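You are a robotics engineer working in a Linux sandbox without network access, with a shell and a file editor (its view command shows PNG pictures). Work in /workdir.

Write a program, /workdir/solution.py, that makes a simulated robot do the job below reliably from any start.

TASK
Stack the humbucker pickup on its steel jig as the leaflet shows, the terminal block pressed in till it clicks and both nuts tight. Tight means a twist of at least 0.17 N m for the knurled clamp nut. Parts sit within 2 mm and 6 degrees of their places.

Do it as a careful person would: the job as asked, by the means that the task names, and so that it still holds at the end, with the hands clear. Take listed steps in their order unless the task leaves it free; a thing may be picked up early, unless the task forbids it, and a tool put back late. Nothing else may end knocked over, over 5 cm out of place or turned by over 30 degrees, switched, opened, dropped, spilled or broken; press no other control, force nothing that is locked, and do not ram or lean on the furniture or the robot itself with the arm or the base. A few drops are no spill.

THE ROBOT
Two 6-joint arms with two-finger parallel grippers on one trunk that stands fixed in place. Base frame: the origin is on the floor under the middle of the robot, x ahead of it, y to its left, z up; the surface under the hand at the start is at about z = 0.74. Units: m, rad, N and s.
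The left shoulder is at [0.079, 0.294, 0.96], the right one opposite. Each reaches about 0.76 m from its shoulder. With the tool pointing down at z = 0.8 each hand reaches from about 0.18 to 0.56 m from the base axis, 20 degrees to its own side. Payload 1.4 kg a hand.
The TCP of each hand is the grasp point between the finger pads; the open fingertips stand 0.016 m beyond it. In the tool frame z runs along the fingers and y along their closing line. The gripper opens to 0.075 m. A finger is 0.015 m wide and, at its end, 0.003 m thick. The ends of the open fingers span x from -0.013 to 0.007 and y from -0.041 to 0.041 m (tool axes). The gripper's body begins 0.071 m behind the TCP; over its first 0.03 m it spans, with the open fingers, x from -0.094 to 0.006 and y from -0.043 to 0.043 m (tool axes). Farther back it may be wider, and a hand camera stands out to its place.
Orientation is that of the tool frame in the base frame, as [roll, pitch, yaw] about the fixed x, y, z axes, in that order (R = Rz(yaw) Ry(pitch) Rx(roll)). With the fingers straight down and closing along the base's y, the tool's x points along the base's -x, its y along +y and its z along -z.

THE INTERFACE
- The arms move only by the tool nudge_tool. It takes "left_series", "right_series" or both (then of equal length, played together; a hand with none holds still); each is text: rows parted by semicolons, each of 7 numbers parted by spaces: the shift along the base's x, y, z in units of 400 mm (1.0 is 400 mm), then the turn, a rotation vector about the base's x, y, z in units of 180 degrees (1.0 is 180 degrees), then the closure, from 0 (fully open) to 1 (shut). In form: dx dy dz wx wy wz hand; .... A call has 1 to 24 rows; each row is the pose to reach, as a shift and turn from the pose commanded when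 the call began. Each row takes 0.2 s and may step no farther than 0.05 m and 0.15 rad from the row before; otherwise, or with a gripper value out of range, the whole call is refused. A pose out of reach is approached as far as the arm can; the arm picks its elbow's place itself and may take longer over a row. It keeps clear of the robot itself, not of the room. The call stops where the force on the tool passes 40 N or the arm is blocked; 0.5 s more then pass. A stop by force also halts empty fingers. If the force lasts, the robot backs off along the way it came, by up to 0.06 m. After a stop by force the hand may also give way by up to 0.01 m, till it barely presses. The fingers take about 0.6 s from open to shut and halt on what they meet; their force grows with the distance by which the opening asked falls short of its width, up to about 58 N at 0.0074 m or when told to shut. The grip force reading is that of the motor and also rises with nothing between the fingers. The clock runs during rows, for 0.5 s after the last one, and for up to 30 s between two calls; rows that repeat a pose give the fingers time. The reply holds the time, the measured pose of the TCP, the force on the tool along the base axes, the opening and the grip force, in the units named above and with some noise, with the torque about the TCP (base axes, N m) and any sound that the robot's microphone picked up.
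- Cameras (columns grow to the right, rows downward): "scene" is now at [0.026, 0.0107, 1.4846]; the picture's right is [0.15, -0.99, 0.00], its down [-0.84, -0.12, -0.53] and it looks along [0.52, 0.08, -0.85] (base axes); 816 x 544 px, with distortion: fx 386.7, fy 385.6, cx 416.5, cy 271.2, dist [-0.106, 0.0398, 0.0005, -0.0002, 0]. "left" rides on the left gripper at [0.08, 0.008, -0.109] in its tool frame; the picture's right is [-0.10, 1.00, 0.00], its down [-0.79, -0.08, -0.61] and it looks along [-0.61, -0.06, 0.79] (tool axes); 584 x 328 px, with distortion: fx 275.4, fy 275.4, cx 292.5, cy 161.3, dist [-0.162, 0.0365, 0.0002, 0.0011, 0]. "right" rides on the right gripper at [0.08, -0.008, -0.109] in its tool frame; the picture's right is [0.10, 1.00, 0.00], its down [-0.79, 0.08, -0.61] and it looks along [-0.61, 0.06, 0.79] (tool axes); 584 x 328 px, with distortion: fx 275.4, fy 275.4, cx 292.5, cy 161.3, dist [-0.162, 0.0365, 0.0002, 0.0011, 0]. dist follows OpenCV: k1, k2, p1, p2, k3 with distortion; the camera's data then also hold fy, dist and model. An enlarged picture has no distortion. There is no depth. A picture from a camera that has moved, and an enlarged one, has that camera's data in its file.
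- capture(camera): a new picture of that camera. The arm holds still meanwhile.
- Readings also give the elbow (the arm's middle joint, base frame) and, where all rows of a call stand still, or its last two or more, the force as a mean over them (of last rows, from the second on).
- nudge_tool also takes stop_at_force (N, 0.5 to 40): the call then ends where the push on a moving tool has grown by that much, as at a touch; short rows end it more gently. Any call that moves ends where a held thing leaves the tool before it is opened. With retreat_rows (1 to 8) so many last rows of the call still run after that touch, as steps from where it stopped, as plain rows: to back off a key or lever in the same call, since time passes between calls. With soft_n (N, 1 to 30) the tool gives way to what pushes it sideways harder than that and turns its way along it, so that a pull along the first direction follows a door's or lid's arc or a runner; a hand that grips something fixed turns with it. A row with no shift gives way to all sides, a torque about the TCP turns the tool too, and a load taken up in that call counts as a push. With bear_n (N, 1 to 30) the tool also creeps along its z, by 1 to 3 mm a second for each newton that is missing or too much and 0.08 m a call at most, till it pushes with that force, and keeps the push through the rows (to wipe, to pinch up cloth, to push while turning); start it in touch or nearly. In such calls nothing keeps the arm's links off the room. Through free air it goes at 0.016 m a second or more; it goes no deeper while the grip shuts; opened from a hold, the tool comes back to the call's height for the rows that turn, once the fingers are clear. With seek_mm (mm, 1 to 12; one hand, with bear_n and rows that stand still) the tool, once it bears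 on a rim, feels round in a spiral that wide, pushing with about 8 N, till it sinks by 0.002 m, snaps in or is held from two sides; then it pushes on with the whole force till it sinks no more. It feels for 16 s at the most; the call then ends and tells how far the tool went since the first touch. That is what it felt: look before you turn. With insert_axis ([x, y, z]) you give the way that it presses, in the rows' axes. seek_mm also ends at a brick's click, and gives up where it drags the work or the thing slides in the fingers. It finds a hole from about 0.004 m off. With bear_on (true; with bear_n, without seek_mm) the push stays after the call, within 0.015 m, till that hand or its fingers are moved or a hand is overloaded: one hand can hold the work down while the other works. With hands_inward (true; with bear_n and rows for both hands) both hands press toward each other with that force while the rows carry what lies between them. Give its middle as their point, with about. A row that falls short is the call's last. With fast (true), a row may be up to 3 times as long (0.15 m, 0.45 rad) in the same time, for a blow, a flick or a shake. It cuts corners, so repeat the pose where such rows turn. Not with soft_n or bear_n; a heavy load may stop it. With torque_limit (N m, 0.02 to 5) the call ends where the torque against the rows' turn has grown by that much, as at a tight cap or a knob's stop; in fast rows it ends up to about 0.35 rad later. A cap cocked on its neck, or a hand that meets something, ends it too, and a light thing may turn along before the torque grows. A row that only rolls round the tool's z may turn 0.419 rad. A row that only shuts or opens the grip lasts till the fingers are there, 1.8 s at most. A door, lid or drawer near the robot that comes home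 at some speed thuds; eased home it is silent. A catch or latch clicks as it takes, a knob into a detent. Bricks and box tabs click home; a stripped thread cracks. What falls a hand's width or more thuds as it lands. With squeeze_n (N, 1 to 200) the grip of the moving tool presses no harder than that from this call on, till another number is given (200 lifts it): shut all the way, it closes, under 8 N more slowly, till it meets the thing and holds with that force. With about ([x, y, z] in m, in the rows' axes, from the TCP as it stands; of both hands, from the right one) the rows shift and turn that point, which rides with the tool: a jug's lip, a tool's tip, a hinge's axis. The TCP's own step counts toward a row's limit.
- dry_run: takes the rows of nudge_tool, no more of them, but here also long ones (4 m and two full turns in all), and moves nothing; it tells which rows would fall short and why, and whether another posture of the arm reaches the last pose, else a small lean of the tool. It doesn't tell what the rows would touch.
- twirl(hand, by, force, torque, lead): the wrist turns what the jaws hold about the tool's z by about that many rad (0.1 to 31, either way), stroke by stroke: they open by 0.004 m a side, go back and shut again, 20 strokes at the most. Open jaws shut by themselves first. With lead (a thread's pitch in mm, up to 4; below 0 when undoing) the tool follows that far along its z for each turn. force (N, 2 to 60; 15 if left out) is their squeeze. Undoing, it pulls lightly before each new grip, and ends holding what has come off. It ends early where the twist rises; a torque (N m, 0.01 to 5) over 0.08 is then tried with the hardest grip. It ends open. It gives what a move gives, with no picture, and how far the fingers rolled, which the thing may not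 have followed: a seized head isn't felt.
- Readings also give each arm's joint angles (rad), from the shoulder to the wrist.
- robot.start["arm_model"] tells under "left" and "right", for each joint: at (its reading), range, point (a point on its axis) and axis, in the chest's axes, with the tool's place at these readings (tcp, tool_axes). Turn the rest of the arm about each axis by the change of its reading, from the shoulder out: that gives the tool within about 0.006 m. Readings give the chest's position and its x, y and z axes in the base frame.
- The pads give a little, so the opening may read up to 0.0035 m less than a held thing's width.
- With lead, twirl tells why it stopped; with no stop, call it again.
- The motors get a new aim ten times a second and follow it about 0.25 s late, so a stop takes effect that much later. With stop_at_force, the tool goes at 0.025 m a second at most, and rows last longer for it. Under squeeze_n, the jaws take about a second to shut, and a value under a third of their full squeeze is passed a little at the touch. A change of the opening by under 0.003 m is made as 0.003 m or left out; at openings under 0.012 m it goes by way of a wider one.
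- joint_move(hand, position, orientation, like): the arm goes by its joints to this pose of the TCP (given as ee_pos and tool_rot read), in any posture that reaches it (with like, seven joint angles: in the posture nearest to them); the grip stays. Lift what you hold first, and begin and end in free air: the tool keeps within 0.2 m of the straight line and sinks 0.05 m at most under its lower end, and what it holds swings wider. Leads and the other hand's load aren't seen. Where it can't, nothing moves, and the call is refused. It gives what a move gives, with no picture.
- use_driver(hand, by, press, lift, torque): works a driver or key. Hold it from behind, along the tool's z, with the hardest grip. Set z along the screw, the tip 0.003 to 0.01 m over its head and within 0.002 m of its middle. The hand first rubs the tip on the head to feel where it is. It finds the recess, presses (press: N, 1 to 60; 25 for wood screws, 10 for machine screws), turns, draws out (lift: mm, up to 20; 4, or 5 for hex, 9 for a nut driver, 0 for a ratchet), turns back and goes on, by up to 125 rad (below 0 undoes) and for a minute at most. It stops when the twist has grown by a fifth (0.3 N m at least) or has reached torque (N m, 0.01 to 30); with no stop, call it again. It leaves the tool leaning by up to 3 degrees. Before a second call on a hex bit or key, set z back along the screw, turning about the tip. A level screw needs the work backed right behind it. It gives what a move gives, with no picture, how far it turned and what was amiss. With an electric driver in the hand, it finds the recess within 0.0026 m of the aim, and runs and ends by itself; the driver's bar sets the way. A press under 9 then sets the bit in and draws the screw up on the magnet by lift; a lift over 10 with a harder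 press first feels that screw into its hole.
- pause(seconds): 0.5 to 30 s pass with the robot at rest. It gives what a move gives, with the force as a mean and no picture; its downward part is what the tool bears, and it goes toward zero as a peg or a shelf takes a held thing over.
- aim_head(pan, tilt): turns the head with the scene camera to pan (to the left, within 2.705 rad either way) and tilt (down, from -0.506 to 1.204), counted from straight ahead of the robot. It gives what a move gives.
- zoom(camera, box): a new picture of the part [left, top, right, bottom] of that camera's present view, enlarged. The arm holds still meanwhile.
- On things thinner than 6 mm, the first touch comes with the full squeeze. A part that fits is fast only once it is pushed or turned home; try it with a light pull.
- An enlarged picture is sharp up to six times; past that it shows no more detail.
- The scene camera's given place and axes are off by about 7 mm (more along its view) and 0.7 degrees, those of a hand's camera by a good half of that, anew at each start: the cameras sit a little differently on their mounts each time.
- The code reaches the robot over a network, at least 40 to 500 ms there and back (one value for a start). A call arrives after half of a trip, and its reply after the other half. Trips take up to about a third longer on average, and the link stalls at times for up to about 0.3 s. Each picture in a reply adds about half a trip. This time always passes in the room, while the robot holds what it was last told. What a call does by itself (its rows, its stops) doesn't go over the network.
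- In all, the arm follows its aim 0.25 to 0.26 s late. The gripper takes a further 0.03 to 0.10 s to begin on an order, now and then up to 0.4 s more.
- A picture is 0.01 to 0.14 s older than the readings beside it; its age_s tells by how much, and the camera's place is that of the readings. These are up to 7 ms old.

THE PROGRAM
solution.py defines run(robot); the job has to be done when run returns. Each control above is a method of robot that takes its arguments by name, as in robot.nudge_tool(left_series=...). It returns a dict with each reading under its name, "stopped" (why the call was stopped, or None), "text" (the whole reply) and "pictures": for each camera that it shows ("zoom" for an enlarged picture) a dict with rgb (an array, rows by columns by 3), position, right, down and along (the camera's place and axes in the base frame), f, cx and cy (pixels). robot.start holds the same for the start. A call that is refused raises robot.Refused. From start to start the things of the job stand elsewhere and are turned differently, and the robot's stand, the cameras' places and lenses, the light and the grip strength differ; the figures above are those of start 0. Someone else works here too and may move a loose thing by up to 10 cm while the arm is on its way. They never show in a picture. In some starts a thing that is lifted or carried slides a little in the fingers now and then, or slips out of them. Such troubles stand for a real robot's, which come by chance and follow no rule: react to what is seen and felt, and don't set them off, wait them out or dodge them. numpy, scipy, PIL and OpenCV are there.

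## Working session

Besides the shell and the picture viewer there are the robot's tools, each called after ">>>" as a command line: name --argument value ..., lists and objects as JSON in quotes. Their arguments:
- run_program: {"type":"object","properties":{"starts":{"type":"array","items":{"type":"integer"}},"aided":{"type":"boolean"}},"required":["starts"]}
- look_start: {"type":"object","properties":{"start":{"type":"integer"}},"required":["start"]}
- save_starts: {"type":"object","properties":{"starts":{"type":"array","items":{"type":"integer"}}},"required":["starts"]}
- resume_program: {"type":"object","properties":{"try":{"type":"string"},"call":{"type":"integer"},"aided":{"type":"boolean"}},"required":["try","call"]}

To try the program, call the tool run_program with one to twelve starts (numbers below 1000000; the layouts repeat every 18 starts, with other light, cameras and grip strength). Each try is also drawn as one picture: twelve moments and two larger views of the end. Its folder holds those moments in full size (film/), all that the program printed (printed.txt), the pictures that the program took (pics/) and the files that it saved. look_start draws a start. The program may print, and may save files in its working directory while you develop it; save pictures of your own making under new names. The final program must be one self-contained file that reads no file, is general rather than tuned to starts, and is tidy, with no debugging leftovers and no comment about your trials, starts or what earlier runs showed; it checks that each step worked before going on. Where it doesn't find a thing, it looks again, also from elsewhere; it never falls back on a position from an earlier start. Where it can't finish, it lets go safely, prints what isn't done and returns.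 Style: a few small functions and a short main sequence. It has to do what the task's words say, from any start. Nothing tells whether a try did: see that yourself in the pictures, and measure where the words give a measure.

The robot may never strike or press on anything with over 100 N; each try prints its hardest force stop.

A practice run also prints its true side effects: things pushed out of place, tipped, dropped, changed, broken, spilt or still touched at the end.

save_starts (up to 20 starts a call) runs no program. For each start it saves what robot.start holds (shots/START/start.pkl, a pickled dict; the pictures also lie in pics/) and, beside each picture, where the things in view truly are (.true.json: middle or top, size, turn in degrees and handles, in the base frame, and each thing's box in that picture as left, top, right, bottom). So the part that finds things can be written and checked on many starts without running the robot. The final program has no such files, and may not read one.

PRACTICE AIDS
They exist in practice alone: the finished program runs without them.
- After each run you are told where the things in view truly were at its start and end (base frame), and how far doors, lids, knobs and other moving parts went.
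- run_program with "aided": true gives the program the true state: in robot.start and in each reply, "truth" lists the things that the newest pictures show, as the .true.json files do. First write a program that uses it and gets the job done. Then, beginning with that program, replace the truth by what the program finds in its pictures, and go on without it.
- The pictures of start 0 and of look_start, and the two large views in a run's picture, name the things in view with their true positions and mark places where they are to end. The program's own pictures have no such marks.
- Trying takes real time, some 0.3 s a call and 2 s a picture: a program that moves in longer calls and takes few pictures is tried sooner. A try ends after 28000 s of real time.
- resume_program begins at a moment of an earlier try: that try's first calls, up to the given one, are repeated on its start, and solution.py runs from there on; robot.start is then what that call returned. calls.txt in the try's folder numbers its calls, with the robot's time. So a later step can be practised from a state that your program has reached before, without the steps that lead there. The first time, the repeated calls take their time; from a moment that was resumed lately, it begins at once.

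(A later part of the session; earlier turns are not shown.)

```bash
cd /workdir/dev; cat p4_arm.py p5_plan.py
```

```text
# ---------------------------------------------------------------- the arms

UPPER, FORE, WRIST, TOOL, ELBOW_SET = 264.0, 252.3, 74.1, np.array([44.5, 0, 166.0]), 0.24
LOW = np.array([-2.0, -1.53, ELBOW_SET + np.arccos(0.99), -1.535, -1.535, -2.06])
HIGH = np.array([2.0, 2.05, 2.72, 1.535, 1.535, 2.06])
INWARD = 1.12                        # swung farther inward, the elbow meets the trunk
STIFFNESS = np.array([80, 80, 80, 10, 10, 10])      # of the joints, in N m for each rad
OPEN, SAFE = 75.0, 820.0


def joints(base, T):
    """Joint angles for tool poses (any leading axes), and how far they stay from their limits."""
    R = T[..., :3, :3]
    wrist = T[..., :3, 3] - R @ TOOL - base
    swing = np.arctan2(wrist[..., 1], wrist[..., 0])
    c, s = np.cos(swing)[..., None], np.sin(swing)[..., None]
    out, across = c * R[..., 0, :] + s * R[..., 1, :], c * R[..., 1, :] - s * R[..., 0, :]
    pitch = np.arctan2(out[..., 2], R[..., 2, 2]) % (2 * np.pi)
    r, z = norm(wrist[..., :2]) - 20 - WRIST * np.sin(pitch), wrist[..., 2] - WRIST * np.cos(pitch)
    stretch = (r * r + z * z - UPPER ** 2 - FORE ** 2) / (2 * UPPER * FORE)
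    bend = np.arccos(stretch.clip(-1, 0.99))
    shoulder = np.arctan2(r, z) - np.arctan2(FORE * np.sin(bend), UPPER + FORE * np.cos(bend))
    q = np.stack([swing, shoulder, bend + ELBOW_SET, pitch - shoulder - bend - ELBOW_SET,
                  -np.arcsin(across[..., 2].clip(-1, 1)), np.arctan2(across[..., 0], across[..., 1])], -1)
    margin = np.minimum(np.minimum(q - LOW, HIGH - q).min(-1), INWARD + np.sign(base[1]) * swing)
    return q, np.minimum(margin, 0.43 * (0.99 - stretch))


def tool_pose(base, q):
    T = pose(base, q[0] * Z) @ pose(20 * X, q[1] * Y) @ pose(UPPER * Z, (q[2] - ELBOW_SET) * Y)
    return T @ pose(FORE * Z, (q[3] + ELBOW_SET) * Y) @ pose(WRIST * Z, q[4] * X) @ pose(turn=q[5] * Z) @ pose(TOOL)


def rates(base, q):
    """How the tool's pose changes with each joint, a row for each."""
    return np.array([offset(tool_pose(base, q), tool_pose(base, q + d)) for d in np.eye(6) * 1e-3]) * 1e3


def offset(a, b):
    """The shift and the turn, in the base's axes, that lead from one pose to another."""
    return np.r_[b[:3, 3] - a[:3, 3], turn_of(b @ inv(a))]


def shifted(T, by):
    by = np.r_[by, np.zeros(6 - len(by))]
    return pose(by[:3]) @ about(T[:3, 3], by[3:]) @ T


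class Camera:
    def __init__(self, robot, name):
        self.robot, self.name, self.white, picture = robot, name, 215, robot.start["pictures"][name]
        self.size = np.array(picture["rgb"].shape[1::-1])
        self.lens = np.array([[picture["f"], 0, picture["cx"]], [0, picture.get("fy", picture["f"]), picture["cy"]], [0, 0, 1]])
        self.dist = np.array(picture.get("dist", np.zeros(5)), float)

    def zoom(self, T, points):
        """A picture, as much enlarged as still shows these points, of the camera at pose T."""
        seen = apply(inv(T), points)
        seen[:, 2] = np.maximum(seen[:, 2], norm(seen[:, :2]) / 1.6)
        pixels = cv2.projectPoints(seen, np.zeros(3), np.zeros(3), self.lens, self.dist)[0][:, 0].clip(0, self.size)
        half = self.size / 2 * np.clip((np.ptp(pixels, axis=0) / self.size).max(), 1 / 6, 1)
        middle = np.clip((pixels.min(0) + pixels.max(0)) / 2, half, self.size - half)
        box = np.r_[middle - half, middle + half].round().astype(int).tolist()
        return View(self.robot.zoom(camera=self.name, box=box)["pictures"]["zoom"], T, self.white)


def eased(length):
    """Shares of a way that is so many full rows long, slow at both ends."""
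    n = int(np.ceil(1.6 * length)) + 1
    return (1 - np.cos(np.pi * np.arange(1, n + 1) / n)) / 2


def rows_for(step, mm=45):
    return max(norm(step[:3]) / mm, norm(step[3:]) / 0.135)


def glide(a, b, mm=45):
    step = offset(a, b)
    return [shifted(a, step * share) for share in eased(rows_for(step, mm))]


class Arm:
    """An arm with its hand and camera. Its poses are true ones: the readings, set right by what the camera has seen."""

    def __init__(self, robot, side):
        self.robot, self.side, self.camera = robot, side, Camera(robot, side)
        points = 1000 * (np.array(robot.start["arm_model"][side]["point"]) + robot.start["chest position"])
        self.base = np.r_[points[0, :2], points[1, 2]]
        self.heard = ""
        self.note(robot.start)
        self.mount = inv(self.read) @ camera_pose(robot.start["pictures"][side])
        self.aim, self.asked = self.read, OPEN
        self.error, self.sag = np.zeros(6), np.zeros(6)     # from the reading to the truth, from the aim to the reading
        self.errors, self.failures, self.held, self.width, self.parked = [], [], None, 0, False

    def note(self, reply):
        self.reply = reply
        self.heard += str(reply.get("heard", ""))
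        self.read = pose(1000 * np.array(reply[self.side + "_ee_pos"]))
        self.read[:3, :3] = Rotation.from_euler("xyz", reply[self.side + "_tool_rot"]).as_matrix()
        self.opening = 1000 * reply[self.side + "_gripper_width"]

    @property
    def tool(self):
        return shifted(self.read, self.error)

    def margin(self, T):
        """How far the joints, as the motors count them, stay from their limits at these true poses."""
        error = self.errors[-1][-1] if self.errors else self.error
        read = pose(turn=-error[3:]) @ T
        read[..., :3, 3] = T[..., :3, 3] - error[:3]
        return joints(self.base, read)[1]

    def aim_for(self, T):
        return shifted(T, -self.error - self.sag)

    def reachable(self, T):
        """The pose itself, or the nearest one that the joints allow."""
        q, margin = joints(self.base, T)
        return T if margin > -1e-4 else tool_pose(self.base, q.clip(LOW, HIGH))

    def play(self, aims, **options):
        """Sends the hand through these aims; tells whether it got to the end or, under a torque limit, was stopped."""
        aims = [self.reachable(aim) for aim in aims]
        steps = [(a, offset(a, b)) for a, b in zip([self.aim, *aims], aims)]
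        aims = [shifted(a, step * share) for a, step in steps for share in np.linspace(0, 1, 2 + int(rows_for(step) / 1.05))[1:]]
        for first in range(0, len(aims), 24):
            rows = [[*offset(self.aim, aim) / np.repeat([400, np.pi], 3), 1 - self.asked / OPEN] for aim in aims[first:first + 24]]
            series = ";".join(" ".join(f"{value:.6f}" for value in row) for row in rows)
            self.note(self.robot.nudge_tool(**{self.side + "_series": series}, **options))
            if self.reply["stopped"] or "out of reach" in self.reply["text"]:
                self.aim = self.read
                if "torque_limit" in options:
                    return False
                raise Trouble(self.reply["stopped"] or "the arm doesn't reach there")
            self.aim = aims[first:first + 24][-1]
        return True

    def shaken(self, aim, rows=10, size=0.012):
        """Aims that shake the joints out of their friction, less and less, round this aim."""
        q = joints(self.base, aim)[0]
        back = inv(tool_pose(self.base, q)) @ aim
        return [tool_pose(self.base, q + (-1) ** i * a * np.array([0.5, 1.7, -1.3, 1.1, -0.9, 1])) @ back
                for i, a in enumerate(np.r_[np.linspace(size, size / 4, rows - 1), 0])]

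    def go(self, T, before=(), mm=30):
        """Goes straight to a pose, after the aims before, and comes to rest there free of friction."""
        aim = self.aim_for(T)
        self.play([*before, *glide(before[-1] if before else self.aim, aim, mm), *self.shaken(aim)])
        short = offset(self.aim, self.read) - self.sag
        if norm(short[:3]) > 30:
            raise Trouble("something is in the hand's way")
        self.sag += 0.5 * short / max(1, norm(short[:3]) / 8)

    def pressing(self, T, force):
        """The aim that bends the soft joints so that the tool, held up at pose T, presses straight down with this force."""
        aim = self.aim_for(T)
        q = joints(self.base, aim)[0]
        bent = (q - force * rates(self.base, q)[:, 2] / 1000 / STIFFNESS).clip(LOW, HIGH)
        return tool_pose(self.base, bent) @ inv(tool_pose(self.base, q)) @ aim

    def grip(self, opening, **options):
        self.asked = float(np.clip(opening, 0, OPEN))
        self.play([self.aim], **options)

    def own(self):
        """The fingers and what they hold, as bodies."""
        return fingers(self.tool, self.opening) + ([self.held.at(self.tool @ self.held.T)] if self.held else [])

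    def above(self, T):
        """The pose over T at which the hand and its load pass over everything."""
        points = np.vstack([Ground.hand[:, :3]] + ([apply(self.held.T, self.held.shape.corners)] if self.held else []))
        for _ in range(3):
            T = self.reachable(pose(max(0, SAFE - apply(T, points)[:, 2].min()) * Z) @ T)
        return T

    def causes(self, T):
        """The joint angles at a pose, and how offsets of the joints and of the table would show there."""
        q = joints(self.base, T)[0]
        return q, np.hstack([0.03 * rates(self.base, q).T, np.diag([8, 8, 8, 0.01, 0.01, 0.01])])

    def likely_error(self, T):
        """The error to be expected at a pose, from those seen so far, the near and late ones counting most."""
        q, here = self.causes(T)
        rows, seen = [np.eye(12)], [np.zeros(12)]
        for age, (at, there, error) in enumerate(self.errors[::-1]):
            noise = np.repeat([0.7, 0.005], 3) * (1 + norm(q - at) / 0.2 + age / 10)
            rows.append(there / noise[:, None])
            seen.append(error / noise)
        return here @ np.linalg.lstsq(np.vstack(rows), np.concatenate(seen), rcond=None)[0]

    def travel(self, T):
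        """Goes up, across by the joints, and down to a pose."""
        up = self.aim_for(self.above(self.tool))
        self.error = self.likely_error(T)
        a, b = joints(self.base, np.array([up, self.aim_for(self.above(T))]))[0]
        way = [tool_pose(self.base, a + (b - a) * share) for share in np.linspace(0, 1, 11)]
        length = 10 * max(rows_for(offset(p, q), 42) for p, q in zip(way, way[1:]))
        across = [self.above(tool_pose(self.base, a + (b - a) * share)) for share in eased(length)]
        self.go(T, glide(self.aim, up, 30) + across)
        self.parked = False

    def park(self):
        if not self.parked:
            side = np.sign(self.base[1])
            self.travel(pose([170, 500 * side, 1000], side * Z) @ pose(turn=np.pi * Y))
            self.parked = True

    def calibrate(self):
        """Finds the camera's true place on the hand from how it sees the fingers."""
        looks = []
        for opening in (OPEN, 35):
            self.grip(opening)
            view = self.camera.zoom(self.mount, [[6, side * (opening / 2 + 12), z] for side in TWO for z in (26, -20)])
            looks.append((view, fingers(np.eye(4), self.opening)))

        def fitted(motion):
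            shares = 0
            for (view, bodies), spread in zip([looks[0], *looks], (3, 3, 0.15)):
                step, share = fit([view], [b.at(motion @ b.T) for b in bodies], [], np.eye(4), [spread] * 3 + [0.002] * 3, 0, (9, 5, 3))
                motion, shares = step @ motion, shares + share
            return shares, motion

        starts = [pose(self.mount[:3, :3] @ [right, down, 0]) for right in (-6, -3, 0, 3, 6) for down in (-7.5, -5, -2.5, 0, 2.5, 5, 7.5)]
        self.mount = inv(max(map(fitted, starts), key=lambda found: found[0])[1]) @ self.mount

    def view(self, points):
        return self.camera.zoom(self.tool @ self.mount, points)

    def correct(self, view, motion):
        """Takes in that the scene showed itself moved in this view."""
        self.error = offset(self.read, inv(motion) @ self.tool)
        view.T = self.tool @ self.mount

    def look(self, points, scene):
        """A picture round these points, with the hand's true pose found from the known bodies in it."""
        view, tool, own = self.view(points), self.tool, self.own()
        if len(outline(view, scene, own)[0]) < 100:     # too little is in sight to go by
            view.share = 0.5
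            return view
        motion, view.share = fit([view], scene, own, tool, [3] * 3 + [0.015] * 3, 5)
        starts = [(about(tool[:3, 3], roll * DEG * view.T[:3, 2]), 22) for roll in (0, -2, 2, -4, 4, -6, 6)]
        starts += [(pose(view.T[:3, :3] @ shift), 5) for shift in ring(11, 0, n=8)]
        for start, reach in starts if view.share < 0.7 or not self.errors else starts[:1]:
            for search in (reach, 3):
                step, share = fit([view], [b.at(start @ b.T) for b in scene], own, tool, [6] * 3 + [0.05] * 3, search, (9, 6, 4, 3))
                start = step @ start
            if share > view.share + 0.03:
                motion, view.share = start, share
        if view.share > 0.45:
            self.correct(view, motion)
            self.errors.append((*self.causes(self.tool), self.error))
        return view


# ---------------------------------------------------------------- choosing grips

PAD = 10 * Z                        # the point between the pads that goes to a part's grip point
ROOMS = np.array([1, 3, 6, 10, 16])  # by how much the height maps are widened
TRUNK = 205                         # a hand's camera stays farther ahead than this
RELAY = 5                           # the cost of putting a part by and taking it anew
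HALF_TURN = [np.eye(4), pose(turn=np.pi * Z)]
ROUND = [pose(turn=a * DEG * Z) for a in range(0, 360, 10)]


def both_ways_up(turns, height):
    return turns + [T @ about(height / 2 * Z, np.pi * X) for T in turns]


def grips(width, axis, points, step=5):
    """Tool poses all round a closing axis, in the part's frame, each with its width and its cost."""
    across = np.cross(axis, [1, 1, 1]) * [abs(axis[1]), abs(axis[2]), abs(axis[0])]
    across = unit(across)
    return [(pose(point, a * DEG * axis) @ frame((0, 0, 0), np.cross(way * axis, across), way * axis, across) @ pose(-PAD),
             width, cost) for *point, cost in points for way in TWO for a in np.arange(0, 360, step)]


class Handling:
    """For a kind: its grips, the turns that leave it the same, the ways it may be put by, how much higher it may be taken,
    how far it may drop into its place, how high over that place it meets its guide, and how far it sinks as that takes it."""

    def __init__(self, grips, equal, rests, rise, drop, rim, sink=2.3):
        self.grips, self.widths, self.costs = (np.array(column) for column in zip(*grips))
        self.equal, self.rests, self.rise, self.drop = np.array(equal), turned(rests, 45), rise, drop
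        self.rim, self.sink = rim, sink


def turned(ways, step):
    return [pose(turn=yaw * DEG * Z) @ pose(turn=np.array(lie) * DEG) for lie, span in ways for yaw in range(0, span, step)]


ALONG = (-30, -15, 0, 15, 30)
HANDLING = {
    "plate": Handling(grips(58, Y, [(x, 0, 3.5, 0) for x in (-33, 33)]), HALF_TURN[:1], [(FLAT, 360)], 4.6, 8, 36),
    "block": Handling(grips(18, X, [(0, 0, 9, 0)]) + grips(10, Y, [(0, 0, 10, 0.5)]), HALF_TURN, [(SIDE, 360)], 7.5, 1, 4.8, 1.2),
    "coil": Handling(grips(24, Y, [(x, 0, 16, abs(x) / 15) for x in ALONG]) + grips(16, Z, [(0, 6, 8, 0)]),
                     both_ways_up(HALF_TURN, 16), [(FLAT, 180)], 2, 10.7, 13),
    "pole": Handling(grips(9.4, Y, [(0, 0, 17, 0)]), both_ways_up(ROUND, 23), [(FLAT, 1), (SIDE, 180)], 7.5, 10, 16),
    "cover": Handling(grips(58, Y, [(x, 0, 12, abs(x) / 15) for x in ALONG]), HALF_TURN, [(FLAT, 180)], 4, 5, 33),
    "sleeve": Handling(grips(14, Y, [(0, 0, 14, 0)]), both_ways_up(ROUND, 20), [(FLAT, 1), (SIDE, 180)], 5.5, 10, 30),
    "nut": Handling(grips(24.8, Y, [(0, 0, 9, 0)], 2.5), ROUND, [(FLAT, 1)], 3, 0, 5),
}


def hand_points():
    """Points on the outside of the hand: place, side, whether the finger's opening moves it, and the room it needs."""
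    rows = []
    for z in (16.5, 12, 7, *range(0, -53, -7), -53):
        far, thick = -9.5 - 1.24 * (16 - z), np.interp(z, [-66, -10, 16], [28, 7.2, 2.8])
        across = [(0, 0), (0, 1), (thick, 1)] + [(thick / 2, 1)] * (z < -20)
        rows += [(x, side * y, z, side, opens, z < 0) for side in TWO for x in (far, 6) for y, opens in across]
    rows += [(x, y, z, 0, 0, 2) for x, z in ((-94, -58), (-94, -75), (6, -71)) for y in np.linspace(-45, 45, 7)]
    rows += [(x, y, -71, 0, 0, 2) for x in (-70, -45, -20) for y in (-45, 45)]
    rows += [(x, y, z, 0, 0, 2) for x, z in ((72, -99), (92, -108), (104, -126), (20, -166)) for y in (-22, -7, 7, 22)]
    rows += [(-100, y, z, 0, 0, 3) for y in (-45, -15, 15, 45) for z in (-100, -166)]
    return np.array(rows, float)


class Ground:
    """Height maps of the table with these bodies on it, in steps of 1 mm."""
    corner, hand = np.array([100, -600]), hand_points()

    def __init__(self, bodies):
        heights = np.full((1400, 800), TABLE, np.float32)
        for body in bodies:
            for corners, planes in zip(body.shape.solids, body.shape.planes):
                corners, planes = (apply(body.T, corners)[:, :2] - self.corner).round().astype(np.int32), planes @ inv(body.T)
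                low = (corners := corners.clip(0, [799, 1399]).astype(np.int32)).min(0)
                patch = cv2.fillConvexPoly(np.zeros(np.ptp(corners, axis=0)[::-1] + 1, np.uint8), cv2.convexHull(corners - low), 1)
                x, y = (np.argwhere(patch)[:, ::-1] + low).T
                roofs = planes[planes[:, 2] > 0.5]
                tops = -(np.column_stack([x, y]) + self.corner) @ (roofs[:, :2] / roofs[:, 2:3]).T - roofs[:, 3] / roofs[:, 2]
                heights[y, x] = np.maximum(heights[y, x], tops.min(1))
            for corners, _ in body.shape.rims if body.kind == "tray" else ():
                cv2.fillConvexPoly(heights, (apply(body.T, corners)[:, :2] - self.corner).round().astype(np.int32), MAT)
        self.maps = np.stack([cv2.dilate(heights, cv2.getStructuringElement(cv2.MORPH_ELLIPSE, (2 * r + 1,) * 2)) for r in ROOMS])

    def height(self, points, room=0):
        x, y = np.moveaxis((points[..., :2] - self.corner + 0.5).astype(int), -1, 0)
        return self.maps[room, y.clip(0, 1399), x.clip(0, 799)]

    def rise(self, T, width, gap, more=0):
        """How far the hand at these poses has to rise to be clear, its fingers a gap away from the part."""
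        side, opens, room = self.hand[:, 3], self.hand[:, 4], self.hand[:, 5].astype(int)
        out = side * (np.asarray(width)[..., None] / 2 + opens * gap)
        points = self.hand[:, :3] @ T[..., :3, :3].swapaxes(-1, -2) + T[..., None, :3, 3] + out[..., None] * T[..., None, :3, 1]
        return (self.height(points, room + more) + ROOMS[room] - points[..., 2]).max(-1)


for name, way in HANDLING.items():      # a grip costs more the more of the part reaches out of the camera's view
    way.costs = way.costs + [(apply(inv(grip), SHAPES[name].corners) @ [1, 0, 0.16] - 58).max().clip(0) / 8 for grip in way.grips]


def tool_costs(arm, ground, T, width, may_rise):
    """How awkward it is for an arm to come down to each of these tool poses; infinite where it can't."""
    cost = np.full(T.shape[:-2], np.inf)
    ok = (T[..., 2, 2] < -0.4) & (T[..., 0, :] @ arm.mount[:, 3] > TRUNK)
    margin = np.minimum(arm.margin(T[ok]), arm.margin(pose(30 * Z) @ T[ok]))
    ok[ok], margin = margin > 0.004, margin[margin > 0.004]
    T, width = T[ok], np.broadcast_to(width, ok.shape)[ok]
    rise = ground.rise(T, width, 3).clip(0)
    cramped = (ground.rise(T, width, 6, 1) - rise).clip(0, 12)
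    tilt = np.hypot(np.arctan2(-T[:, 2, 0], -T[:, 2, 2]) - 5 * DEG, 2 * np.arcsin(T[:, 2, 1]))
    failed = sum((T[:, :3, :3] * failure[:3, :3]).sum((1, 2)) > 1 + 2 * np.cos(12 * DEG) for failure in arm.failures)
    cost[ok] = np.where(rise <= may_rise, (tilt / 0.45) ** 2 + 0.15 / margin + 0.2 * rise + 0.2 * cramped + 2 * failed, np.inf)
    return cost


def grip_costs(arms, ground, kind, T, may_rise, skew=0):
    """For each arm and grip, the cost of holding a part at pose T, and the tool's pose. A skewed grip turns the part as it shuts."""
    handling = HANDLING[kind]
    tools = (T @ handling.equal)[:, None] @ handling.grips
    pads = (tools @ pose(PAD))[..., :3, 3]
    tools = pose(turn=skew * Z) @ tools
    tools[..., :3, 3] += pads - apply(pose(turn=skew * Z), pads)
    widths = skewed(handling.widths, skew)
    costs = np.array([tool_costs(arm, ground, tools, widths, may_rise) for arm in arms]) + np.where(widths < OPEN - 5, 0, np.inf)
    return costs.min(1) + handling.costs / 2, tools[costs.argmin(1), np.arange(len(widths))]


def grazing(tools):
    """The cost of tool poses from which the hand's camera looks nearly level, and so tells distances badly."""
    return 20 * (0.77 + tools[..., 2, 2]).clip(0)


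def skewed(width, skew):
    return width / np.cos(skew) + 20 * np.tan(abs(skew))


def rests(board, ground, kind, turns, most=4):
    """Clear poses on the table in front of the board, a few for each turn."""
    spots = [apply(board.T, (along, -out, TABLE - MAT)) for along in range(-330, 331, 55) for out in (175, 215)]
    spots.sort(key=lambda spot: abs(spot[1] - board.T[1, 3] / 2))
    poses = []
    for body in (Body(kind, turn) for turn in turns):
        points = apply(body.T, body.shape.points[::4]) - body.middle
        clear = [spot for spot in spots if ground.height(spot + points, -1).max() < TABLE + 1]
        poses += [pose(spot - [*body.middle[:2], body.corners[:, 2].min()]) @ body.T for spot in clear[:2 * most:2] + clear[3:2 * most:4]]
    return poses


def on_its_side(part):
    return part.kind == "coil" and abs(part.T[2, 2]) < 0.6


def plan(arms, world, part, goal):
    """The cheapest way of a part to its goal: cost, part, and the first move's arm, tool pose, grip, skew and rest (None: the goal)."""
    ground, handling = Ground(without(world, part)), HANDLING[part.kind]
    give, tools = grip_costs(arms, ground, part.kind, goal, handling.drop)
    give += 3 * grazing(tools)
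    take, tools = grip_costs(arms, ground, part.kind, part.T, handling.rise)
    moves = [(take + grazing(tools) + give + [[0.7 * arm.parked] for arm in arms], tools, 0, None)]
    if moves[0][0].min() > 2 * RELAY:
        poses = rests(world[0], ground, part.kind, turned([(TIPPED, 360)], 45) if on_its_side(part) else handling.rests)
        holds = np.array([grip_costs(arms, ground, part.kind, T, 1 if T[2, 2] > 0.9 else handling.rise)[0] for T in poses]).reshape(len(poses), *give.shape)
        onward = np.zeros(len(poses)) if on_its_side(part) else (holds + give).min((1, 2), initial=np.inf)
        onward = np.minimum(onward, [((hold + holds).min((1, 2)) + onward).min() + RELAY for hold in holds])
        for skew in np.array([0, -20, 20, -35, 35, -50, 50]) * DEG:
            costs, tools = grip_costs(arms, ground, part.kind, part.T, handling.rise, skew)
            costs += grazing(tools) + RELAY + 14 * abs(skew)
            moves += [(costs + hold + later, tools, skew, T) for hold, later, T in zip(holds, onward, poses)]
    costs, tools, skew, rest = min(moves, key=lambda move: move[0].min())
    arm, grip = np.unravel_index(costs.argmin(), costs.shape)
    return costs.min(), part, arms[arm], tools[arm, grip], grip, skew, rest
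```

```bash
cd /workdir/dev; cat p6_find.py
```

```text
# ---------------------------------------------------------------- finding the things

FIXED = {"tray": (212.8, -76.9, 0), "holder": (-120.1, 75.6, 0), "riser": (-220, -84, 0)}     # on the board, in its axes
MAT_COLOUR = np.array([0.415, 0.61, 0.535])
GRAIN, WAYS = 0.45, 8                # mm a pixel of the view from above, and how many directions of edges are told apart

# For each kind: its colours, and how it may lie, each way with the range of turns that look different.
LOOKS = {
    "jig": (["grey", "glare"], [(FLAT, 180)]),
    "plate": (["red"], [(FLAT, 360)]),
    "cover": (["teal"], [(FLAT, 180)]),
    "coil": (["grey", "copper", "glare"], [(FLAT, 180), (SIDE, 180), ((20, 0, 0), 360), ((42, 0, 0), 360), ((0, 10, 0), 360)]),
    "block": (["yellow"], [(SIDE, 360), (END, 360), (FLAT, 180), ((180, 0, 0), 180)]),
    "nut": (["dark"], [(FLAT, 1)]),
    "sleeve": (["grey"], [(FLAT, 1), (SIDE, 180)]),
    "pole": (["grey", "brass", "glare"], [(FLAT, 1), (SIDE, 180)]),
}


def colours_of(view):
    r, g, b = np.moveaxis(cv2.blur(view.rgb, (3, 3)) / np.float32(view.white), -1, 0) + 0.03
    grey = (r > 0.8 * g) & (r < 1.17 * g) & (b > 0.78 * g) & (b < 1.35 * g)
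    return {"grey": grey, "dark": grey & (g < 0.55), "glare": (r > 1.05) & (g > 0.9), "red": (r > 1.55 * g) & (b > 0.7 * g),
            "teal": (g > 1.9 * r) & (b > 0.95 * g), "yellow": (b < 0.55 * g) & (r < 1.35 * g) & (r > 0.95 * g),
            "copper": (r > 1.3 * g) & (b < 0.7 * g), "brass": (b < 0.55 * g) & (r > 0.8 * g)}


def green(rgb):
    r, g, b = np.moveaxis(cv2.GaussianBlur(rgb, (0, 0), 1.5).astype(np.float32), -1, 0)
    return (g > 1.2 * r) & (g < 1.9 * r) & (g > 1.07 * b) & (g < 1.7 * b) & (g > 30)


def white_of(rgb):
    """How white would show, going by the mat."""
    return np.median(rgb[green(rgb)], axis=0) / MAT_COLOUR


def tint(view, body, others, colours=None):
    """The share of a body, as far as it is in sight, that shows in its colours."""
    points = body.shape.points[::2]
    points = apply(body.T, points + 2 * unit(body.shape.middle - points))
    pixels = view.project(points[in_sight(view, points, others)])
    columns, rows = pixels[view.shows(pixels)].astype(int).T
    masks = colours_of(view)
    return np.any([masks[colour][rows, columns] for colour in colours or LOOKS[body.kind][0]], axis=0).sum() / max(len(rows), 1)


def square(width):
    return np.ones((width, width), np.uint8)


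def largest(mask, opening):
    """The hull of the largest patch of a mask, without what is thinner than the opening."""
    solid = np.zeros(mask.shape, np.uint8)
    cv2.drawContours(solid, cv2.findContours(mask.astype(np.uint8), cv2.RETR_EXTERNAL, cv2.CHAIN_APPROX_SIMPLE)[0], -1, 1, -1)
    patches = cv2.findContours(cv2.morphologyEx(solid, cv2.MORPH_OPEN, square(opening)), cv2.RETR_EXTERNAL, cv2.CHAIN_APPROX_SIMPLE)[0]
    return cv2.convexHull(max(patches, key=cv2.contourArea))[:, 0] if patches else []


def way_of(normals):
    return (np.arctan2(normals[:, 1], normals[:, 0]) * WAYS / np.pi).round().astype(int) % WAYS


def leans(body):
    return abs(body.T[2, :3]).max() < np.cos(1.5 * DEG)


class Overview(View):
    """Pictures of a camera, joined into one that looks straight down, with the edges that nothing explains yet."""

    def __init__(self, camera, T, middle):
        eye, shape = T[:3, 3], (np.array([540, 900]) / GRAIN).astype(int)
        self.T, self.f = frame(eye, -Y, -X, -Z), (eye[2] - MAT) / GRAIN
        self.centre = shape[::-1] / 2 + (middle - eye)[1::-1] / GRAIN
        total, weights = np.zeros((*shape, 3), np.float32), np.full((*shape, 1), 1e-6, np.float32)
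        for view in [camera.zoom(T, around(middle + [x, y, 0], 165)) for x in (-130, 130) for y in (-295, 0, 295)]:
            warp = self.projection @ inv(view.projection)
            inside = np.minimum(*np.meshgrid(*(np.minimum(np.arange(n), np.arange(n)[::-1]) for n in view.size)))
            rgb, weight = (cv2.warpPerspective(image.astype(np.float32), warp, tuple(shape[::-1])) for image in (view.rgb, inside))
            both = (weight > 2) & (weights[..., 0] > 2)
            gain = np.median((total / weights)[both] / (rgb[both] + 1e-3), axis=0) if both.any() else 1
            total += gain * rgb * weight[..., None]
            weights += weight[..., None]
        rgb = np.where(weights > 0.5, total / weights, total.sum((0, 1)) / weights.sum())
        super().__init__({"rgb": (215 * rgb / white_of(rgb)).clip(0, 255).astype(np.uint8), "f": self.f,
                          "cx": self.centre[0], "cy": self.centre[1]}, self.T)
        gx, gy = self.gx[::2, ::2], self.gy[::2, ::2]
        across = [norm(gx * np.cos(a) + gy * np.sin(a)) for a in (np.arange(WAYS, dtype=np.float32) * np.pi / WAYS)]
        self.edges = np.array([self.belief((across[i] - 0.8 * across[i - WAYS // 2]).clip(0)) for i in range(WAYS)])
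        self.bare = cv2.erode((weights[..., 0] > 0.5).astype(np.uint8), square(9))
        self.free = np.repeat(self.bare[None, ::2, ::2], WAYS, 0)
        self.colours = colours_of(self)

    def cover(self, body, solids=slice(None), ring=False):
        """The pixels that some of a body's solids cover, or those in a ring round them, as an index."""
        pixels = (self.project(body.corners)[:, None] + [[-5], [5]]).reshape(-1, 2).clip(0, self.size - 1).astype(int)
        low, label = pixels.min(0), np.zeros(np.ptp(pixels, axis=0)[::-1] + 1, np.uint8)
        parts = [apply(body.T, corners) for corners in body.shape.solids]
        for i in np.argsort([-norm(part.mean(0) - self.eye) for part in parts]):
            hull = cv2.convexHull((self.project(parts[i]) - low).round().astype(np.int32))
            cv2.fillConvexPoly(label, hull, int(i in range(len(parts))[solids]))
        rows, columns = np.nonzero(cv2.dilate(label, square(7)) - label if ring else label)
        return rows + low[1], columns + low[0]

    def explain(self, body, others, bearing=()):
        """Takes a body's edges off the maps, and all of it but for the kinds that may be bearing something."""
        _, pixels, normals = outline(self, [body], others, 5000)
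        taken = np.zeros_like(self.bare)
        if body.kind not in ("board", "tray", "riser", *bearing):
            taken[self.cover(body, slice(body.kind == "jig", None))] = 1
        for corners, _ in body.shape.rims:
            cv2.fillConvexPoly(taken, self.project(apply(body.T, corners)).astype(np.int32), 1)
        self.bare &= 1 - cv2.dilate(taken, square(3))
        for way, free in enumerate(self.free):
            line = np.zeros_like(free)
            line[tuple((pixels[(way_of(normals) - way + 1) % WAYS < 3] / 2).round().astype(int).T[::-1])] = 1
            free &= (1 - cv2.dilate(line, square(3))) & self.bare[::2, ::2]

    def guesses(self, kind, most):
        """Rough poses at which the free edges and the colours look most like a thing of this kind."""
        shape, (colours, ways) = SHAPES[kind], LOOKS[kind]
        slack = int(np.clip(shape.radius / 18, 1, 4))
        edges = np.array([cv2.dilate(e, square(2 * slack + 1)) for e in self.edges * self.free])
        width = int(min(np.ptp(shape.corners, axis=0)[:2]) / GRAIN / 2)
        seeds = cv2.blur(np.float32(np.any([self.colours[c][::2, ::2] for c in colours], 0) * self.bare[::2, ::2]), (width, width)) > 0.45
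        seeds &= cv2.blur(edges.mean(0), (int(shape.radius / GRAIN),) * 2) > 0.05
        step = slack + (slack > 1)
        seeds = np.argwhere(seeds[::step, ::step]) * step
        tiles, found = (seeds // 80) @ [100, 1], []
        for here in (seeds[tiles == tile] for tile in np.unique(tiles)):
            origin = 2 * here.mean(0)[::-1]
            for lie, yaw in ((lie, yaw) for lie, span in ways for yaw in np.arange(0, span * DEG, min(0.27, 2 * slack / shape.radius))):
                turn = pose(turn=yaw * Z) @ pose(turn=np.array(lie) * DEG)
                _, pixels, normals = outline(self, [self.placed(kind, turn, origin)], most=60)
                at = (here[:, None] + ((pixels - origin)[:, ::-1] / 2).round().astype(int)).clip(0, np.array(edges.shape[1:]) - 1)
                score = edges[way_of(normals), at[..., 0], at[..., 1]].sum(1) / max(len(pixels), 20)
                while score.max() > 0.35:
                    found.append((score.max(), lie, turn, here[score.argmax()]))
                    score *= norm(here - found[-1][-1]) > 0.6 * shape.radius
        chosen = []
        for _, lie, turn, at in sorted(found, key=lambda guess: -guess[0]):
            same = [norm(at - there) < 0.6 * shape.radius for other, _, there in chosen if other == lie]
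            if len(same) < most and sum(same) < (1 if len(ways) < 4 else 2):
                chosen.append((lie, turn, at))
        return [self.placed(kind, turn, 2 * at[::-1]) for _, turn, at in chosen]

    def placed(self, kind, turn, pixel):
        """A body on the level of the mat, turned so, with the middle of its top at this pixel."""
        body = Body(kind, turn)
        return body.at(pose(self.on_level(pixel, MAT + np.ptp(body.corners[:, 2])) - body.top) @ turn)

    def score(self, body, others):
        """How well the picture bears a body out, from 0 to 1."""
        _, pixels, normals = outline(self, [body], others)
        shown = body
        if body.kind == "pole":     # its sides mirror what it stands on
            shown = Body("top", np.eye(4), Shape([body.corners[body.corners[:, 2] > body.top[2] - 4]], step=99))
        cover = self.cover(shown)
        if len(pixels) < 30 or not len(cover[0]):
            return 0
        columns, rows = (pixels / 2).round().astype(int).T
        edges = np.minimum(support(self, pixels, normals, 0.022), 0.7 + self.free[way_of(normals), rows, columns]).mean()
        inside, outside = (np.any([self.colours[colour][at] for colour in LOOKS[body.kind][0]], axis=0).mean()
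                           for at in (cover, self.cover(body, ring=True)))
        return edges * min(1, inside / 0.75) * max(0.6, 1 - outside) * min(1, 0.3 + self.bare[cover].mean()) - 0.06 * leans(body)

    def colour(self, body):
        if body.kind == "pole":
            return "brass" if self.colours["brass"][self.cover(body)].mean() > 0.2 else "steel"
        if body.kind == "coil":
            red, _, blue = np.median(self.rgb[self.cover(body, slice(2))], axis=0)
            body.val = (red - blue) / 100   #D
            return "cream" if red - blue > 12 and red > 70 or red > 170 else "black"
        return ""


def settle(body, eye, ground):
    """Slides a body along its line of sight till it rests on the ground."""
    ray = (eye - body.middle) / (eye - body.middle)[2]
    low = body.T[2, 3] if body.kind == "jig" else body.corners[:, 2].min()
    level = MAT if body.kind == "jig" or not leans(body) and ground.height(body.middle + (MAT - low) * ray) > MAT - 0.5 else TABLE
    lifts = level - low + np.arange(0, 0.1 if body.kind == "jig" else 40, 0.25)
    points = apply(body.T, body.shape.points[::3])
    tried = points + unit(body.middle - points) * [2.5, 2.5, 0] + lifts[:, None, None] * ray
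    sunk = (ground.height(tried) - tried[..., 2]).max(1)
    first = np.argmax(sunk < 0.7)
    return body.at(pose((lifts[first] + (first > 0) * sunk[first].clip(0)) * ray) @ body.T)


def hinge(body, others):
    """The frame about whose x a jig may rock where it reaches over the board's edge; else None."""
    for board in (other for other in others if (body.kind, other.kind) == ("jig", "board")):
        if board.shape.distance(apply(inv(board.T), body.corners) * [1, 1, 0]).max() > 15:
            return frame(body.T[:3, 3], *board.T[:3, :3].T)


def refit(view, bodies, others, shift=2.0, search=3):
    """Moves bodies as one over their support till they meet the picture; tells how well they do."""
    first = bodies[0]
    pivot, freedom = hinge(first, others), (0.4, 0.03, 2e-4)
    if pivot is None:
        pivot, freedom = pose(first.middle), (0.5, 0.02, 0.02) if abs(first.T[2, :3]).max() < 0.9999 else (0.05, 2e-4, 2e-4)
    motion, share = fit([view], bodies, others, pivot, [shift, shift, *freedom, shift / first.shape.radius], search)
    for body in bodies:
        body.T = motion @ body.T
    return share


def seek(view, bodies, others, reach):
    """Like refit, for bodies that may have been pushed as far as the reach; they stay as they are if they aren't found."""
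    best, edge = (0, bodies), hinge(bodies[0], others)
    starts = [(4, 0 * Z)] + [(4, way * 3 * DEG * edge[:3, 0]) for way in TWO if edge is not None]
    for search, turn in starts + [(reach, turn * reach / 2 / max(bodies[0].shape.radius, 25) * Z) for turn in (0, -1, 1, -2, 2)]:
        moved = [body.at(about(bodies[0].middle, turn) @ body.T) for body in bodies]
        if (share := refit(view, moved, others, 3, search)) > best[0] + 0.03:
            best = share, moved
        if best[0] > 0.75:
            break
    for body, there in zip(bodies, best[1]) if best[0] > 0.5 else ():
        body.T = there.T
    return best[0]


def refine(view, body, others, ground):
    """The body as it meets the view while resting on the ground: level and, where the ground is uneven, leaning."""
    body, fits = settle(body, view.eye, ground), []
    uneven = body.kind != "jig" and np.ptp(ground.height(np.vstack([body.corners, body.middle]), 1)) > 3
    for lean in [1e-3] * (not leans(body)) + [0.2] * int(uneven):
        for search in (0, body.shape.radius / 5, 0)[:2 + (lean > 0.1)]:
            motion, _ = fit([view], [body], others, pose(body.middle), [3, 3, 0.05, lean, lean, 0.15], search * (lean > 0.1), (7, 4, 3))
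            body = settle(body.at(motion @ body.T), view.eye, ground)
        fits.append(body)
    if hinge(body, others) is not None:
        fits.append(body.at(body.T))
        seek(view, fits[-1:], others, 8)
    return fits


def askew(kind, world):
    """Poles as they would lean in the holes of the tray."""
    holes = [apply(tray.T, corners.mean(0) - 2 * Z) for tray in world if (kind, tray.kind) == ("pole", "tray") for corners, _ in tray.shape.rims]
    return [Body(kind, pose(at) @ turn @ pose(-2.3 * Z)) for at in holes for turn in turned([((29, 0, 0), 360)], 20)]


def near(bodies, body, reach=40):
    return [other for other in without(bodies, body)
            if other.shape.distance(apply(inv(other.T), body.middle)) < body.shape.radius + reach]


def without(world, *bodies):
    return [body for body in world if body not in bodies]


def find_board(view):
    """The board with what is built on it; the view's pose is set right by it."""
    patch = largest(green(view.rgb), 5)
    if not len(patch):
        return []
    corners = view.on_level(cv2.boxPoints(cv2.minAreaRect(patch)), MAT)
    along = unit(max(corners[1] - corners[0], corners[2] - corners[1], key=norm))
    along *= -np.sign(along[1])
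    T = frame(corners.mean(0), along, np.cross(Z, along), Z)
    bodies = [Body("board", T)] + [Body(kind, T @ pose(at)) for kind, at in FIXED.items()]
    mat = cv2.fillConvexPoly(np.zeros_like(view.rgb), patch, (255, 255, 255))
    mask = View({"rgb": mat, "f": view.f, "cx": view.centre[0], "cy": view.centre[1]}, view.T)
    given, spread = view.T, [8, 8, 8, 0.015, 0.015, 0.015]
    view.T = inv(fit([mask], [Body("mat", T)], [], T, spread, 0, (20, 10, 5, 3))[0]) @ view.T
    motion, share = fit([view], bodies[:3], [], T, spread, 0, (4, 3, 3))
    found = inv(motion) @ view.T
    back = offset(found, given)
    back = pose(back[:3] * [1, 1, 0]) @ about(found[:3, 3], back[5] * Z)
    view.T = back @ found
    return [body.at(back @ body.T) for body in bodies if share > 0.3]


def find_leaflet(view, board):
    """A wall where the leaflet stands, behind the board."""
    mask = (view.colours["grey"] & ~view.colours["dark"]).astype(np.uint8)
    mask[view.cover(board)] = mask[int(view.project(board.middle)[1]):] = 0
    mask = cv2.morphologyEx(mask, cv2.MORPH_CLOSE, square(7))
    mask[:12] = cv2.morphologyEx(mask[:12].max(0, keepdims=True), cv2.MORPH_CLOSE, np.ones((1, 300), np.uint8))
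    patch = largest(mask, 95)
    if not len(patch):
        return []
    foot = view.on_level(patch, TABLE)
    return [Body("leaflet", np.eye(4), Shape([np.vstack([foot, foot + [25, 0, 120]])], step=20))]


def find(view, world, kind, count, empty=()):
    """The things of a kind that the view shows best, as many as are asked for at most, and none at the empty spots."""
    ground, found = Ground(world), []
    bodies = [body for guess in view.guesses(kind, 2 + 2 * count) for body in refine(view, guess, near(world, guess), ground)]
    bodies = [body for body in bodies + askew(kind, world) if all(norm(body.middle - spot) > 10 for spot in empty)]
    scores = [1.0] * len(bodies)
    while bodies and len(found) < count:
        scores = [view.score(body, near(world, body)) if not found or near([found[-1]], body, 5) or body is found[-1] else score
                  for body, score in zip(bodies, scores)]
        best = bodies[np.argmax(scores)]
        best.second = sorted([s for s, b in zip(scores, bodies) if norm(b.middle - best.middle) > 6] + [0])[-1]   #D
        if max(scores) < 0.22:
            break
        best.score, best.colour = max(scores), view.colour(best)
        view.explain(best, near(world, best))
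        world, found = world + [best], found + [best]
    return found
```

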